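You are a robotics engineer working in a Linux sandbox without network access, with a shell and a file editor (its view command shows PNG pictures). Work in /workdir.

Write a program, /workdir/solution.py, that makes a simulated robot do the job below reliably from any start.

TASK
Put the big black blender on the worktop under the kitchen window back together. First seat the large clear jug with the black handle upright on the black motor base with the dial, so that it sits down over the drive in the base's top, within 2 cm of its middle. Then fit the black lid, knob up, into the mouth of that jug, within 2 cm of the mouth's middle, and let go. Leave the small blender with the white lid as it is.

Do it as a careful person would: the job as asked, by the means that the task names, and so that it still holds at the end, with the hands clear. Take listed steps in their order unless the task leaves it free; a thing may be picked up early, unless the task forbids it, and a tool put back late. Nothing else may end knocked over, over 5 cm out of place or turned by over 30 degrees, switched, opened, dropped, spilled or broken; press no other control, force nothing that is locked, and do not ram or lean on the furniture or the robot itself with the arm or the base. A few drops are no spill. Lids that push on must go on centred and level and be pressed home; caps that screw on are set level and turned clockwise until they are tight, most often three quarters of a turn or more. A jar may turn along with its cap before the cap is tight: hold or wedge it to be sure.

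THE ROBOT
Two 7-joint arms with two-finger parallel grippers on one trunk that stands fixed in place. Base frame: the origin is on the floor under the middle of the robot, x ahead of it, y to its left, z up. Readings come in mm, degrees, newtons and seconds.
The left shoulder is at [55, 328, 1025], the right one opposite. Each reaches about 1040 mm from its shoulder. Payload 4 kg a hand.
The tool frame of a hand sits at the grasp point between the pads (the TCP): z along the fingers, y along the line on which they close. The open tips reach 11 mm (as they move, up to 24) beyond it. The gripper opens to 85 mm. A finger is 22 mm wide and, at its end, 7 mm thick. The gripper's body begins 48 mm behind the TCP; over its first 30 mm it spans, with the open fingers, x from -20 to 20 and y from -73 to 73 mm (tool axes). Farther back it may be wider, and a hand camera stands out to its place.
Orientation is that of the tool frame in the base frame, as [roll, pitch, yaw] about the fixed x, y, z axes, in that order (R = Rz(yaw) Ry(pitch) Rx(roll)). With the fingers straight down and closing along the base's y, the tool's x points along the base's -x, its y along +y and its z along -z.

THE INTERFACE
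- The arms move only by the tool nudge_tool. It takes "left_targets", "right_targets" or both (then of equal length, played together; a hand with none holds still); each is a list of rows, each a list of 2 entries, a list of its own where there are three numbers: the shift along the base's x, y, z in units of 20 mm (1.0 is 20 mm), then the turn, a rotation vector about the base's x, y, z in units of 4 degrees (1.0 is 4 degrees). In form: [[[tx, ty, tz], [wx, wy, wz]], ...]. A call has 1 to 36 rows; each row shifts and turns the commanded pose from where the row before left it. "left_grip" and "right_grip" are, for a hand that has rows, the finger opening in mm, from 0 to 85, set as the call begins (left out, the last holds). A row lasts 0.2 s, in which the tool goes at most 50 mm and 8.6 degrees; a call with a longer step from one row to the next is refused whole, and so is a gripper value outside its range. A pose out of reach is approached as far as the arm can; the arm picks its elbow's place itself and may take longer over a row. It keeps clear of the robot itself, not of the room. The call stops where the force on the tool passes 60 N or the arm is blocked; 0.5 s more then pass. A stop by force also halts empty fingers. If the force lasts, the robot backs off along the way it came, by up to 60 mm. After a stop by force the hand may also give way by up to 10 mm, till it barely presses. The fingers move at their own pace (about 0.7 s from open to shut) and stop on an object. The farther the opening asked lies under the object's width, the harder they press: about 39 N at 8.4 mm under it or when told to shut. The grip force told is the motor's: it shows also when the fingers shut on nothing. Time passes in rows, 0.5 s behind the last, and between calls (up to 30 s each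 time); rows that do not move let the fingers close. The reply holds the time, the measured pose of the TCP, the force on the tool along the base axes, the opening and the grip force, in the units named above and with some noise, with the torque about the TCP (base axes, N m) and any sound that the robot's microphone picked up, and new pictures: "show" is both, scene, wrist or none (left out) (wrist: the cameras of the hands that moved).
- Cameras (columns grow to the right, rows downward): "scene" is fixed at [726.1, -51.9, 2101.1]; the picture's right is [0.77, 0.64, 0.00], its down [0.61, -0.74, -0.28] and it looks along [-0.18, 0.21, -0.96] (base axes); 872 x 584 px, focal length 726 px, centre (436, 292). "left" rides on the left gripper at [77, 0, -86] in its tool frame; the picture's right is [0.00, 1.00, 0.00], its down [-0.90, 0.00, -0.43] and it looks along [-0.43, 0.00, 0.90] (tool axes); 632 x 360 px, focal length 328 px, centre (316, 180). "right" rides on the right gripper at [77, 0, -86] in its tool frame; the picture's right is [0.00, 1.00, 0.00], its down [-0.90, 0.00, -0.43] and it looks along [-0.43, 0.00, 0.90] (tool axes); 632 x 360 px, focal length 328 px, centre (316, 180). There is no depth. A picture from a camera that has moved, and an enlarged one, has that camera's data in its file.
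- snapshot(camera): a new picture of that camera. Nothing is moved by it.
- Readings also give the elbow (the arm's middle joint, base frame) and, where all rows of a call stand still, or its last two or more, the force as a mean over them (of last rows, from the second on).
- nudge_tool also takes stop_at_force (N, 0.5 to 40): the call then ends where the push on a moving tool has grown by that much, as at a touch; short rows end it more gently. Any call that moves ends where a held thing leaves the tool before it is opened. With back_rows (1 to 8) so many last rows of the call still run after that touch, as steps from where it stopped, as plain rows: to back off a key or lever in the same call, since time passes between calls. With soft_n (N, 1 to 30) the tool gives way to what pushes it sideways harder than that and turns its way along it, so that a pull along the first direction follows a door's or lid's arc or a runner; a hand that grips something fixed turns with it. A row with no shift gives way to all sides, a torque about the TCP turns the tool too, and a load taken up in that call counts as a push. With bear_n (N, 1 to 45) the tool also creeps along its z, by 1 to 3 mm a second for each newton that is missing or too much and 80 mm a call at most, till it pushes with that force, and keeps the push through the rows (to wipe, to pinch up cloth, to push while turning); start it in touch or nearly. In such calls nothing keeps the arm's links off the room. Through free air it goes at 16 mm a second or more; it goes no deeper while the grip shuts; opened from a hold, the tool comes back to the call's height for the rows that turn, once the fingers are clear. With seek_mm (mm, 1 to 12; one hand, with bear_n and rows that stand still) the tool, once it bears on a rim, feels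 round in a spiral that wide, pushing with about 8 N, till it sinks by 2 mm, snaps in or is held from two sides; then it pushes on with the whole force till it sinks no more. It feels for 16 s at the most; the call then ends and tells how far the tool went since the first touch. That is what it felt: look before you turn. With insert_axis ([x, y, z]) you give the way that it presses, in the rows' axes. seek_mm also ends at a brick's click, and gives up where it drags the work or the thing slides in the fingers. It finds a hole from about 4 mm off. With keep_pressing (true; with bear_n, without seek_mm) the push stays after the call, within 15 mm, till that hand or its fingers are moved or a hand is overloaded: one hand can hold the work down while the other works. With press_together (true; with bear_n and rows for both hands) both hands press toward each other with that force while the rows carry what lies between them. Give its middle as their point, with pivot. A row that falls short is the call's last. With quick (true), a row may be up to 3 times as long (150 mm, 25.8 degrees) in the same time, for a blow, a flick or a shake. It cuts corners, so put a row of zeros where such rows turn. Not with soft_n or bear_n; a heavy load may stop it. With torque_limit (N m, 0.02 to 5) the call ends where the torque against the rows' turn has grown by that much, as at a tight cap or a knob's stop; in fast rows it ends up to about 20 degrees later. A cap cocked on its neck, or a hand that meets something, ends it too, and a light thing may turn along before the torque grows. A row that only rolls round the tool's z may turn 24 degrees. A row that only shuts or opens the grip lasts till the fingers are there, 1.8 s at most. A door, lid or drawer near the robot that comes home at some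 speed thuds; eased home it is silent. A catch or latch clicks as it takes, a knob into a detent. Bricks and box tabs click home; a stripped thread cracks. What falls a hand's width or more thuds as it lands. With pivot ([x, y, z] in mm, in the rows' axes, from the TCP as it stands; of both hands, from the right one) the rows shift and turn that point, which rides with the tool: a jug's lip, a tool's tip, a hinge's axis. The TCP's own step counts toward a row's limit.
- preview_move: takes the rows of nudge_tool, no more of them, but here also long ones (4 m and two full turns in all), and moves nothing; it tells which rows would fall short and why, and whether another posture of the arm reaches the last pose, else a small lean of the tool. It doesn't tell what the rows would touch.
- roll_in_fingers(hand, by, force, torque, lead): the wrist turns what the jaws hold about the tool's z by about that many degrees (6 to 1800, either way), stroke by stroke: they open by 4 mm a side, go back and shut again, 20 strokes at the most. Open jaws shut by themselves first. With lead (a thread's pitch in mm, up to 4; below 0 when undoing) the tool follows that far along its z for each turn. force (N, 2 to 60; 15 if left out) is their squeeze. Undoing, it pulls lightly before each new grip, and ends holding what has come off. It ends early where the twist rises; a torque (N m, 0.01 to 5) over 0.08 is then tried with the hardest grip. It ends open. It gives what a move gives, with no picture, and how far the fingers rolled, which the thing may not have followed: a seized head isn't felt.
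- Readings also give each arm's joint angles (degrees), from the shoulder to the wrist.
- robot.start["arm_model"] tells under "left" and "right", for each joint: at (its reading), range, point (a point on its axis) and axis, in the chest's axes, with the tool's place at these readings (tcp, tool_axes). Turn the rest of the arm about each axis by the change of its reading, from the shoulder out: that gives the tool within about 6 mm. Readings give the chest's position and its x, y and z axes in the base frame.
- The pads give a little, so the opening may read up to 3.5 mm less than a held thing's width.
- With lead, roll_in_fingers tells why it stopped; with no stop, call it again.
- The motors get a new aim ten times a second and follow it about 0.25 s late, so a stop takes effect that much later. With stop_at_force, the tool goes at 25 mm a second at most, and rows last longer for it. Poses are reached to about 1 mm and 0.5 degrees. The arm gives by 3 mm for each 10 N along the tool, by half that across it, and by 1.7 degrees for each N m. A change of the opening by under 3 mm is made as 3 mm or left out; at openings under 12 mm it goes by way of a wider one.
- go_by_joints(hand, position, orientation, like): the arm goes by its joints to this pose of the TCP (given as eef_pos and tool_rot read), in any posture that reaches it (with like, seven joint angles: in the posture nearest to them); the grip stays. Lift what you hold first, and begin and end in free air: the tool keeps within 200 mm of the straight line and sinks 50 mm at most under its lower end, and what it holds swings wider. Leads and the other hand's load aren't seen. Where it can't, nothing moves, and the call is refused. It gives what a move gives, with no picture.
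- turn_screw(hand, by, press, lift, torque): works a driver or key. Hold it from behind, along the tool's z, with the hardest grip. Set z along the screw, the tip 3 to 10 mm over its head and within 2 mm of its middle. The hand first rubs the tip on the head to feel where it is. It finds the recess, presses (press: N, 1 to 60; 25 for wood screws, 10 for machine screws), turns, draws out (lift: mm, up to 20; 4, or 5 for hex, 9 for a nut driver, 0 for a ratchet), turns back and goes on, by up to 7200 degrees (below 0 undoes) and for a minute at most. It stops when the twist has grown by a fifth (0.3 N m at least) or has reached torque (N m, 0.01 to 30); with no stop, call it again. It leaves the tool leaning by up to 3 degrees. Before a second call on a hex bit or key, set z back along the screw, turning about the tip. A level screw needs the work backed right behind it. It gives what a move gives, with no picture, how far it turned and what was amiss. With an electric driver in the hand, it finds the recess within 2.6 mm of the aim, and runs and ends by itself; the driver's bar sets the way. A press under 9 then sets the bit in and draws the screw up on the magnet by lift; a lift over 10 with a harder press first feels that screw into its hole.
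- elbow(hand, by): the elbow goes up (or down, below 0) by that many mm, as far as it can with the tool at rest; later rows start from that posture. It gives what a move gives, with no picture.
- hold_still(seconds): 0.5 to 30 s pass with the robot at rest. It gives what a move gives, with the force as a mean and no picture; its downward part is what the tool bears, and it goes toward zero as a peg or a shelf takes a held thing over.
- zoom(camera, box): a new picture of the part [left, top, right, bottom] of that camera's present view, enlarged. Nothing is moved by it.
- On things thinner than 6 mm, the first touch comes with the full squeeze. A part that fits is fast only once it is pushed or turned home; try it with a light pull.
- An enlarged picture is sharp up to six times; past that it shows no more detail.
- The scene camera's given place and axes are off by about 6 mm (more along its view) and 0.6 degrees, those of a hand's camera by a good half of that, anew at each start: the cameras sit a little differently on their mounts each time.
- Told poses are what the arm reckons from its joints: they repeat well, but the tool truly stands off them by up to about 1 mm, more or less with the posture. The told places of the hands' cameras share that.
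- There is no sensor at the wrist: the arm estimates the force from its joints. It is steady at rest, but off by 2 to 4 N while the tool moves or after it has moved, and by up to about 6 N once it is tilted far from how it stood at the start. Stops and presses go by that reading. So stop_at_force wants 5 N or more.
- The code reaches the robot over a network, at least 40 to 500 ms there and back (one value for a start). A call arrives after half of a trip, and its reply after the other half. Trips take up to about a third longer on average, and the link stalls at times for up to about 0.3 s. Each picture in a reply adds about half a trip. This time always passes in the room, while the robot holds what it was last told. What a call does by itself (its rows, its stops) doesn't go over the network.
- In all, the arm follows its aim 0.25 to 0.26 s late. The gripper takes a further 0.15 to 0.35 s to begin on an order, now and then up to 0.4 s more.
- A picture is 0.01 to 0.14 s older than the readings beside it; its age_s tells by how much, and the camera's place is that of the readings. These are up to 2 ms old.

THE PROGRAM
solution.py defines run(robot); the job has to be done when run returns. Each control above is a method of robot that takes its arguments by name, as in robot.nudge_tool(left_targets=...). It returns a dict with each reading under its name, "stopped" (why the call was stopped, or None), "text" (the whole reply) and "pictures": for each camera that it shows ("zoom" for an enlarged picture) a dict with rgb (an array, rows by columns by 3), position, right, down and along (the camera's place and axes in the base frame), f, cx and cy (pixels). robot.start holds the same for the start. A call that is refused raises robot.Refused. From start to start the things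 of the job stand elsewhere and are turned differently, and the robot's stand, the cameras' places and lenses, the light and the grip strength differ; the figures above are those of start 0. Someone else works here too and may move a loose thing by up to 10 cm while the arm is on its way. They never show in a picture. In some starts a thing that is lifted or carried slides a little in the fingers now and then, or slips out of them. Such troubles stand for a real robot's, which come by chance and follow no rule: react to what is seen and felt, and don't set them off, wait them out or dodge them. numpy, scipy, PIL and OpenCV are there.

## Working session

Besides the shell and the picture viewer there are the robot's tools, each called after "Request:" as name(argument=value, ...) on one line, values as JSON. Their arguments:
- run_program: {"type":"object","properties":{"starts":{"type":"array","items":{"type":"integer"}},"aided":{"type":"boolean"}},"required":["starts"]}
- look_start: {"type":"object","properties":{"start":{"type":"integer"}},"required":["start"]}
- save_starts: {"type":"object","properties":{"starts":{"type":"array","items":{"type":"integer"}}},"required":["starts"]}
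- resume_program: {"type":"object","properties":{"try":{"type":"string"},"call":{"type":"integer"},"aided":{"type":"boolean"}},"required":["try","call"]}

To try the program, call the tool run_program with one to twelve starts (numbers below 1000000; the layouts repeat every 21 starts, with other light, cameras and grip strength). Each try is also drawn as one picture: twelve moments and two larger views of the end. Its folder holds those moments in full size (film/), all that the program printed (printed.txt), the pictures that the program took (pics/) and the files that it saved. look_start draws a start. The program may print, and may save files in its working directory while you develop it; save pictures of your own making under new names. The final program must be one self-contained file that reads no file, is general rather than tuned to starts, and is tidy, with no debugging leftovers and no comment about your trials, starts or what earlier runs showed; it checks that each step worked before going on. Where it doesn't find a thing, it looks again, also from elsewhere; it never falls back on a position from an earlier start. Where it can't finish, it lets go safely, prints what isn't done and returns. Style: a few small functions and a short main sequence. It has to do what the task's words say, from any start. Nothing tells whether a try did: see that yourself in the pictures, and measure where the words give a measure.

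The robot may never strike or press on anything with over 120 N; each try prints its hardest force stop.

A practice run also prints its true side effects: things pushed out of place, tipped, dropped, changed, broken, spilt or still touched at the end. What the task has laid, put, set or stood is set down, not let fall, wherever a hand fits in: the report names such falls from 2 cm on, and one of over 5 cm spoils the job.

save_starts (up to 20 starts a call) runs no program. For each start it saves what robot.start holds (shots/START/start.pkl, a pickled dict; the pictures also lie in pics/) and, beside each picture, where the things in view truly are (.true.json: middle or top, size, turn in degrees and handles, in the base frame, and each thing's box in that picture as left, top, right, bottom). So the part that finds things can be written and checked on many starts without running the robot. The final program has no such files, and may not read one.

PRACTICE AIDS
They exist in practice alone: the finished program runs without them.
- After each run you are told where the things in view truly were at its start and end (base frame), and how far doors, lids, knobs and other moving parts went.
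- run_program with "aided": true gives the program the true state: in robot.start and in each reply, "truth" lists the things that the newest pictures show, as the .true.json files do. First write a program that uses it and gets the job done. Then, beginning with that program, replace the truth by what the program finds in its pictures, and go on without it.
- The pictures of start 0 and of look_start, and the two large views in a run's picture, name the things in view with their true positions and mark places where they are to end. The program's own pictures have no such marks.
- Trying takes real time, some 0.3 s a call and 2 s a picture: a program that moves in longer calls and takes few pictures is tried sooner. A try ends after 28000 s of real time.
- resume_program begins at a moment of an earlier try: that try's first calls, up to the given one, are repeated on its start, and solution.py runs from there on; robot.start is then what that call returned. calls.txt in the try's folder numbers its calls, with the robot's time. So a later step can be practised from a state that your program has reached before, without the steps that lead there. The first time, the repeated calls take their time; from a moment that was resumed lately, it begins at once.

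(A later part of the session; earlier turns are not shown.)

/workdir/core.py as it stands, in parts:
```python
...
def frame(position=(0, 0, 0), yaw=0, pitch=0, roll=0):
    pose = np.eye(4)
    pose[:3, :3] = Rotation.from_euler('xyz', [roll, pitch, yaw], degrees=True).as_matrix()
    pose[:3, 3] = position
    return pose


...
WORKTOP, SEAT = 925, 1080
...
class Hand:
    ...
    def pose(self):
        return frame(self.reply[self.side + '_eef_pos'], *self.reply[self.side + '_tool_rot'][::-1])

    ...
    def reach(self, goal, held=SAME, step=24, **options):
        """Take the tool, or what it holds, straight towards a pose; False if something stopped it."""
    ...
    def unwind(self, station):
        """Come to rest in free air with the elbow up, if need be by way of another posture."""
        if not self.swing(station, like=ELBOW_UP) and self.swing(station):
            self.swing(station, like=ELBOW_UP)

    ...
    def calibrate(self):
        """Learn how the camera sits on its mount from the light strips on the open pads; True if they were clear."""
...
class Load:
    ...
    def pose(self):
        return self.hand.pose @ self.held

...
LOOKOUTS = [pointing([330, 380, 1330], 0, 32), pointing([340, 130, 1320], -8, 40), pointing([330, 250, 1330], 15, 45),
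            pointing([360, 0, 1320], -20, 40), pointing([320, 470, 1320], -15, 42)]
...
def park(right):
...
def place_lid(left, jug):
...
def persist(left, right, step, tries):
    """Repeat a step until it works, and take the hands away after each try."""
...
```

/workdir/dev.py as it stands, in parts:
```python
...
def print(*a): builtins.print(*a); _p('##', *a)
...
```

Request:
run_program(starts=[123,121])

```text
start 123: the program ran to its end; ended at 218 s after 110 calls; force stops 0; side effects: none; picture: runs/049_start123/film.png
truly, at the start (base frame, mm): blender jug middle [470.0, -63.0, 1043.0], turned -90.0 degrees; jug blender base top [730.0, 425.0, 1080.0], turned -90.0 degrees; blender lid middle [500.0, 286.0, 946.0], turned -169.0 degrees; jug blender jug mouth top [470.0, -36.0, 1152.0], turned -90.0 degrees; blender cup middle [660.0, 250.0, 1138.0], turned -90.0 degrees; jug blender speed dial middle [628.0, 425.0, 985.0], turned to 0.0 degrees (shut 0.0, open 120.0); cup lid middle [660.0, 250.0, 1213.0], turned -90.0 degrees; dishwasher tablet middle [301.0, 572.0, 937.0], turned 1.0 degrees; dishwasher tablet dish middle [318.0, 586.0, 935.0], turned 0.0 degrees; personal blender middle [660.0, 250.0, 1004.0], turned -90.0 degrees; jug blender paddle middle [470.0, -36.0, 943.0], turned to 0.0 degrees (shut 0.0, open 360.0); air fryer heat dial middle [607.0, -45.0, 1189.0], turned to 0.0 degrees (shut 0.0, open 210.0); jug blender middle [730.0, 425.0, 1006.0], turned -90.0 degrees; strawberry middle [526.0, 644.0, 944.0], turned -88.0 degrees; paper towel roll middle [670.0, -600.0, 1073.0], turned -90.0 degrees; air fryer right basket middle [701.0, -141.0, 1002.0], slid to 0.0 (shut 0.0, open 200.0)
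truly, at the end (base frame, mm): blender jug middle [730.0, 398.0, 1198.0], turned -90.0 degrees; jug blender base top [730.0, 425.0, 1080.0], turned -90.0 degrees; blender lid middle [732.0, 426.0, 1328.0], turned 179.0 degrees; jug blender jug mouth top [730.0, 425.0, 1307.0], turned -90.0 degrees; cup lid middle [660.0, 250.0, 1213.0], turned -90.0 degrees; blender cup middle [660.0, 250.0, 1138.0], turned -90.0 degrees; dishwasher tablet middle [301.0, 572.0, 937.0], turned 1.0 degrees; corner bowl cupboard door middle [372.0, 624.0, 1701.0], turned to 0.0 degrees (shut 0.0, open 105.0); dishwasher tablet dish middle [318.0, 586.0, 935.0], turned 0.0 degrees
truly, parts that move: jug blender speed dial turns from 0 (shut) to 120 (open) degrees: 0 at the start, 0 to 0 on the way, 0 at the end; jug blender paddle turns from 0 (shut) to 360 (open) degrees: 0 at the start, 0 to 0 on the way, 0 at the end; air fryer heat dial turns from 0 (shut) to 210 (open) degrees: 0 at the start, 0 to 0 on the way, 0 at the end; air fryer right basket slides from 0 (shut) to 200 (open) mm: 0 at the start, 0 to 0 on the way, 0 at the end; corner bowl cupboard door turns from 0 (shut) to 105 (open) degrees: 0 at the start, 0 to 0 on the way, 0 at the end; personal blender paddle turns from 0 (shut) to 360 (open) degrees: 0 at the start, 0 to 0 on the way, 0 at the end; air fryer left start button slides from 0 (shut) to 2 (open) mm: -0 at the start, -0 to -0 on the way, -0 at the end; personal blender mix button slides from 0 (shut) to 2 (open) mm: -0 at the start, -0 to -0 on the way, -0 at the end
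The jug is seated on its base and the lid is in its mouth.

start 121: the program ran to its end; ended at 251 s after 110 calls; force stops 0; side effects: none; picture: runs/049_start121/film.png
truly, at the start (base frame, mm): blender jug middle [546.0, -105.0, 1043.0], turned -90.0 degrees; jug blender base top [780.0, 425.0, 1080.0], turned -90.0 degrees; blender lid middle [605.0, 440.0, 946.0], turned 92.0 degrees; jug blender jug mouth top [546.0, -78.0, 1152.0], turned -90.0 degrees; dishwasher tablet middle [351.0, 572.0, 937.0], turned 1.0 degrees; dishwasher tablet dish middle [368.0, 586.0, 935.0], turned 0.0 degrees; personal blender mix button middle [658.0, 250.0, 1000.0], slid to -0.0 (shut 0.0, open 2.0); air fryer right start button middle [664.0, -170.0, 1189.0], slid to -0.0 (shut 0.0, open 2.0); blender cup middle [710.0, 250.0, 1138.0], turned -90.0 degrees; jug blender speed dial middle [678.0, 425.0, 985.0], turned to 0.0 degrees (shut 0.0, open 120.0); cup lid middle [710.0, 250.0, 1213.0], turned -90.0 degrees; jug blender paddle middle [546.0, -78.0, 943.0], turned to 0.0 degrees (shut 0.0, open 360.0); personal blender middle [710.0, 250.0, 1004.0], turned -90.0 degrees; air fryer left start button middle [664.0, 80.0, 1189.0], slid to -0.0 (shut 0.0, open 2.0); air fryer heat dial middle [657.0, -45.0, 1189.0], turned to 0.0 degrees (shut 0.0, open 210.0); strawberry middle [576.0, 644.0, 944.0], turned -88.0 degrees
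truly, at the end (base frame, mm): blender jug middle [780.0, 397.0, 1198.0], turned -90.0 degrees; jug blender base top [780.0, 425.0, 1080.0], turned -90.0 degrees; blender lid middle [776.0, 423.0, 1328.0], turned 93.0 degrees; jug blender jug mouth top [781.0, 425.0, 1307.0], turned -90.0 degrees; cup lid middle [710.0, 250.0, 1213.0], turned -90.0 degrees
truly, parts that move: personal blender mix button slides from 0 (shut) to 2 (open) mm: -0 at the start, -0 to -0 on the way, -0 at the end; air fryer right start button slides from 0 (shut) to 2 (open) mm: -0 at the start, -0 to -0 on the way, -0 at the end; jug blender speed dial turns from 0 (shut) to 120 (open) degrees: 0 at the start, 0 to 0 on the way, 0 at the end; jug blender paddle turns from 0 (shut) to 360 (open) degrees: 0 at the start, 0 to 0 on the way, 0 at the end; air fryer left start button slides from 0 (shut) to 2 (open) mm: -0 at the start, -0 to -0 on the way, -0 at the end; air fryer heat dial turns from 0 (shut) to 210 (open) degrees: 0 at the start, 0 to 0 on the way, 0 at the end; air fryer right basket slides from 0 (shut) to 200 (open) mm: 0 at the start, 0 to 0 on the way, 0 at the end; personal blender paddle turns from 0 (shut) to 360 (open) degrees: 0 at the start, 0 to 0 on the way, 0 at the end
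The jug is seated on its base and the lid is in its mouth.
```

```bash
cd /workdir && cmp core.py solution.py && cmp core.py core_v5a.py && echo same; ls runs | tail -4; for d in runs/049*; do echo $d; cat $d/printed.txt; grep -c . $d/calls.txt; grep go_by $d/calls.txt; done
```

```text
same
047_start130
048_start123
049_start121
049_start123
runs/049_start121
The jug is seated on its base and the lid is in its mouth.
110
4 13.8 s go_by_joints
8 27.4 s go_by_joints
61 151.4 s go_by_joints
65 170.7 s go_by_joints
67 172.6 s go_by_joints
108 249.3 s go_by_joints
110 251.3 s go_by_joints
runs/049_start123
The jug is seated on its base and the lid is in its mouth.
110
4 13.1 s go_by_joints
8 25.0 s go_by_joints
61 136.6 s go_by_joints
65 145.4 s go_by_joints
67 147.0 s go_by_joints
108 216.1 s go_by_joints
110 217.7 s go_by_joints
```

View /workdir/runs/049_start123/film.png

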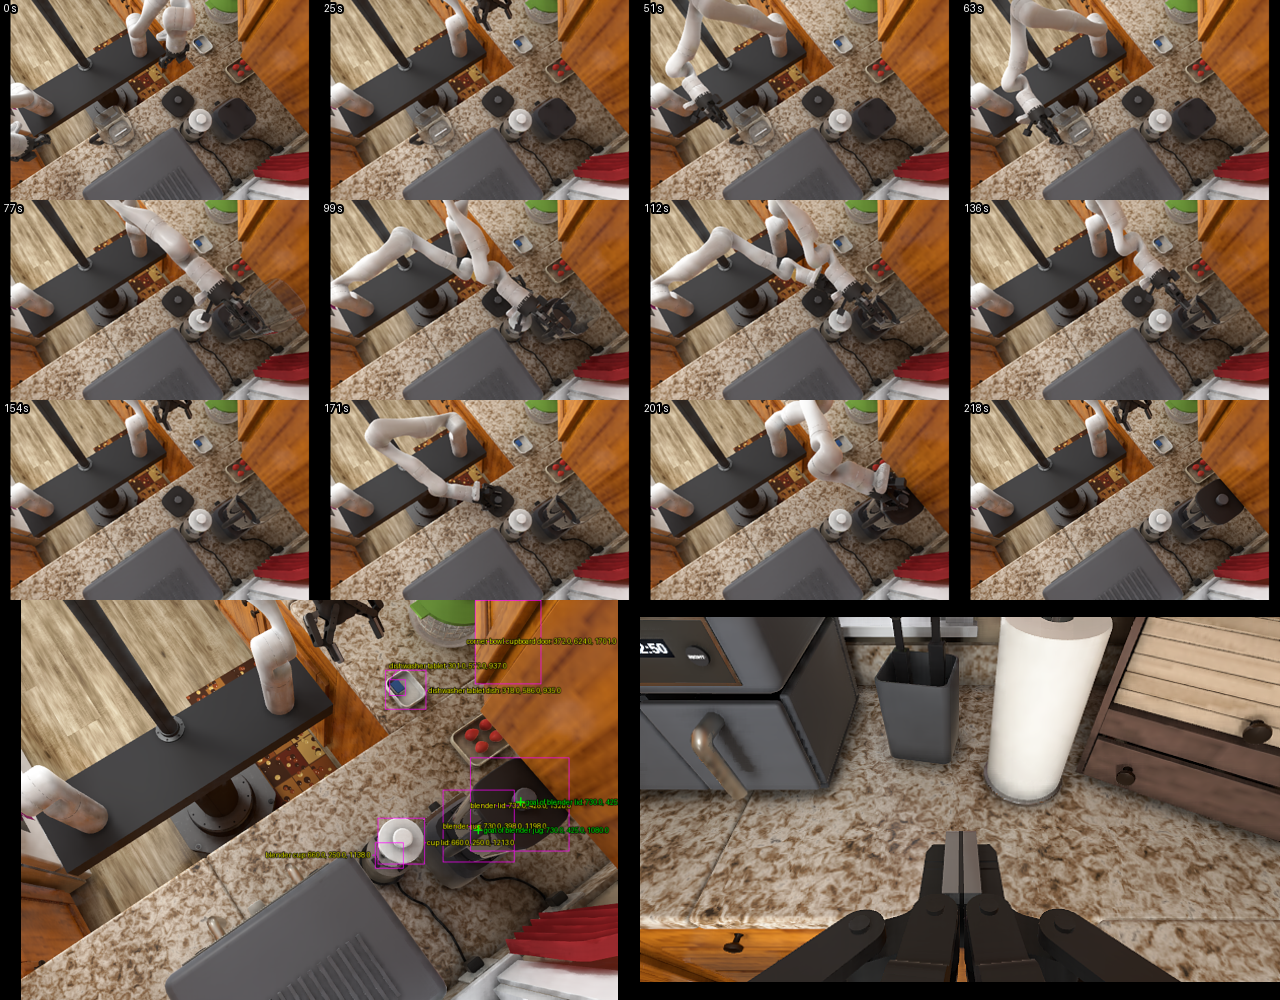

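```bash
cd /workdir && cat > ex20.py <<'EOF'


def run(robot):
    left, right = Hand(robot, 'left'), Hand(robot, 'right')
    def show(tag): print(tag, np.int32(left.pose[:3, 3]), np.int32(left.joints), 'E', np.int32(left.reply['left_elbow']), left.reply['stopped'])
    plain = left.swing
    def told(goal, **o):
        r = plain(goal, **o); show(f'swing {o} -> {r}'); return r
    left.swing = told
    show('start')
    left.reach(LOOKOUTS[0], left_grip=85); show('reach')
    left.unwind(LOOKOUTS[0]); park(right)
    print('calibrated', left.calibrate())
    persist(left, right, lambda: place_lid(left, frame([730, 425, SEAT], -90)), 12); show('end')
EOF
cat core.py ex20.py > solution.py
```

```text
(no output)
```

Request:
resume_program(try="047_start123", call=61)

```text
start 123: the program ran to its end; ended at 235 s after 51 calls; force stops 0; side effects: none; picture: runs/050_start123/film.png
truly, at the start (base frame, mm): blender jug middle [470.0, -63.0, 1043.0], turned -90.0 degrees; jug blender base top [730.0, 425.0, 1080.0], turned -90.0 degrees; blender lid middle [500.0, 286.0, 946.0], turned -169.0 degrees; jug blender jug mouth top [470.0, -36.0, 1152.0], turned -90.0 degrees; blender cup middle [660.0, 250.0, 1138.0], turned -90.0 degrees; jug blender speed dial middle [628.0, 425.0, 985.0], turned to 0.0 degrees (shut 0.0, open 120.0); cup lid middle [660.0, 250.0, 1213.0], turned -90.0 degrees; dishwasher tablet middle [301.0, 572.0, 937.0], turned 1.0 degrees; dishwasher tablet dish middle [318.0, 586.0, 935.0], turned 0.0 degrees; personal blender middle [660.0, 250.0, 1004.0], turned -90.0 degrees; jug blender paddle middle [470.0, -36.0, 943.0], turned to 0.0 degrees (shut 0.0, open 360.0); air fryer heat dial middle [607.0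, -45.0, 1189.0], turned to 0.0 degrees (shut 0.0, open 210.0); jug blender middle [730.0, 425.0, 1006.0], turned -90.0 degrees; strawberry middle [526.0, 644.0, 944.0], turned -88.0 degrees; paper towel roll middle [670.0, -600.0, 1073.0], turned -90.0 degrees; air fryer right basket middle [701.0, -141.0, 1002.0], slid to 0.0 (shut 0.0, open 200.0)
truly, at the end (base frame, mm): blender jug middle [730.0, 398.0, 1198.0], turned -89.0 degrees; jug blender base top [730.0, 425.0, 1080.0], turned -90.0 degrees; blender lid middle [731.0, 427.0, 1328.0], turned -180.0 degrees; jug blender jug mouth top [730.0, 425.0, 1307.0], turned -89.0 degrees; cup lid middle [660.0, 250.0, 1213.0], turned -90.0 degrees; blender cup middle [660.0, 250.0, 1138.0], turned -90.0 degrees; dishwasher tablet middle [301.0, 572.0, 937.0], turned 1.0 degrees; corner bowl cupboard door middle [372.0, 624.0, 1701.0], turned to 0.0 degrees (shut 0.0, open 105.0); dishwasher tablet dish middle [318.0, 586.0, 935.0], turned 0.0 degrees
truly, parts that move: jug blender speed dial turns from 0 (shut) to 120 (open) degrees: 0 at the start, 0 to 0 on the way, 0 at the end; jug blender paddle turns from 0 (shut) to 360 (open) degrees: 0 at the start, 0 to 0 on the way, 0 at the end; air fryer heat dial turns from 0 (shut) to 210 (open) degrees: 0 at the start, 0 to 0 on the way, 0 at the end; air fryer right basket slides from 0 (shut) to 200 (open) mm: 0 at the start, 0 to 0 on the way, 0 at the end; air fryer left basket slides from 0 (shut) to 200 (open) mm: 0 at the start, 0 to 0 on the way, 0 at the end; corner bowl cupboard door turns from 0 (shut) to 105 (open) degrees: 0 at the start, 0 to 0 on the way, 0 at the end; personal blender paddle turns from 0 (shut) to 360 (open) degrees: 0 at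 the start, 0 to 0 on the way, 0 at the end; air fryer left start button slides from 0 (shut) to 2 (open) mm: -0 at the start, -0 to -0 on the way, -0 at the end
start [ 624  331 1300] [ 84  33 117 122  44 -42  34] E [  96   98 1374] None
reach [ 373  374 1326] [  62   41  175  105  107 -117  -89] E [ 207   89 1337] None
swing {'like': [0, -30, 0, 105, 0, 50, 0]} -> False [ 373  374 1326] [  62   41  175  105  107 -117  -89] E [ 207   89 1337] None
swing {} -> True [ 330  380 1329] [-21 -37   8 101 -22  64  30] E [-179  241 1358] None
swing {'like': [0, -30, 0, 105, 0, 50, 0]} -> True [ 329  380 1330] [  3 -40   9 101   0  60   7] E [-209  349 1348] None
calibrated True
swing {'like': [0, -30, 0, 105, 0, 50, 0]} -> True [ 329  379 1329] [  3 -40   9 101   0  60   8] E [-209  349 1347] None
end [ 329  379 1329] [  3 -40   9 101   0  60   8] E [-209  349 1347] None
```

```bash
cd /workdir && cp core.py solution.py && cmp solution.py core_v5a.py && wc -l solution.py
```

```text
720 solution.py
```

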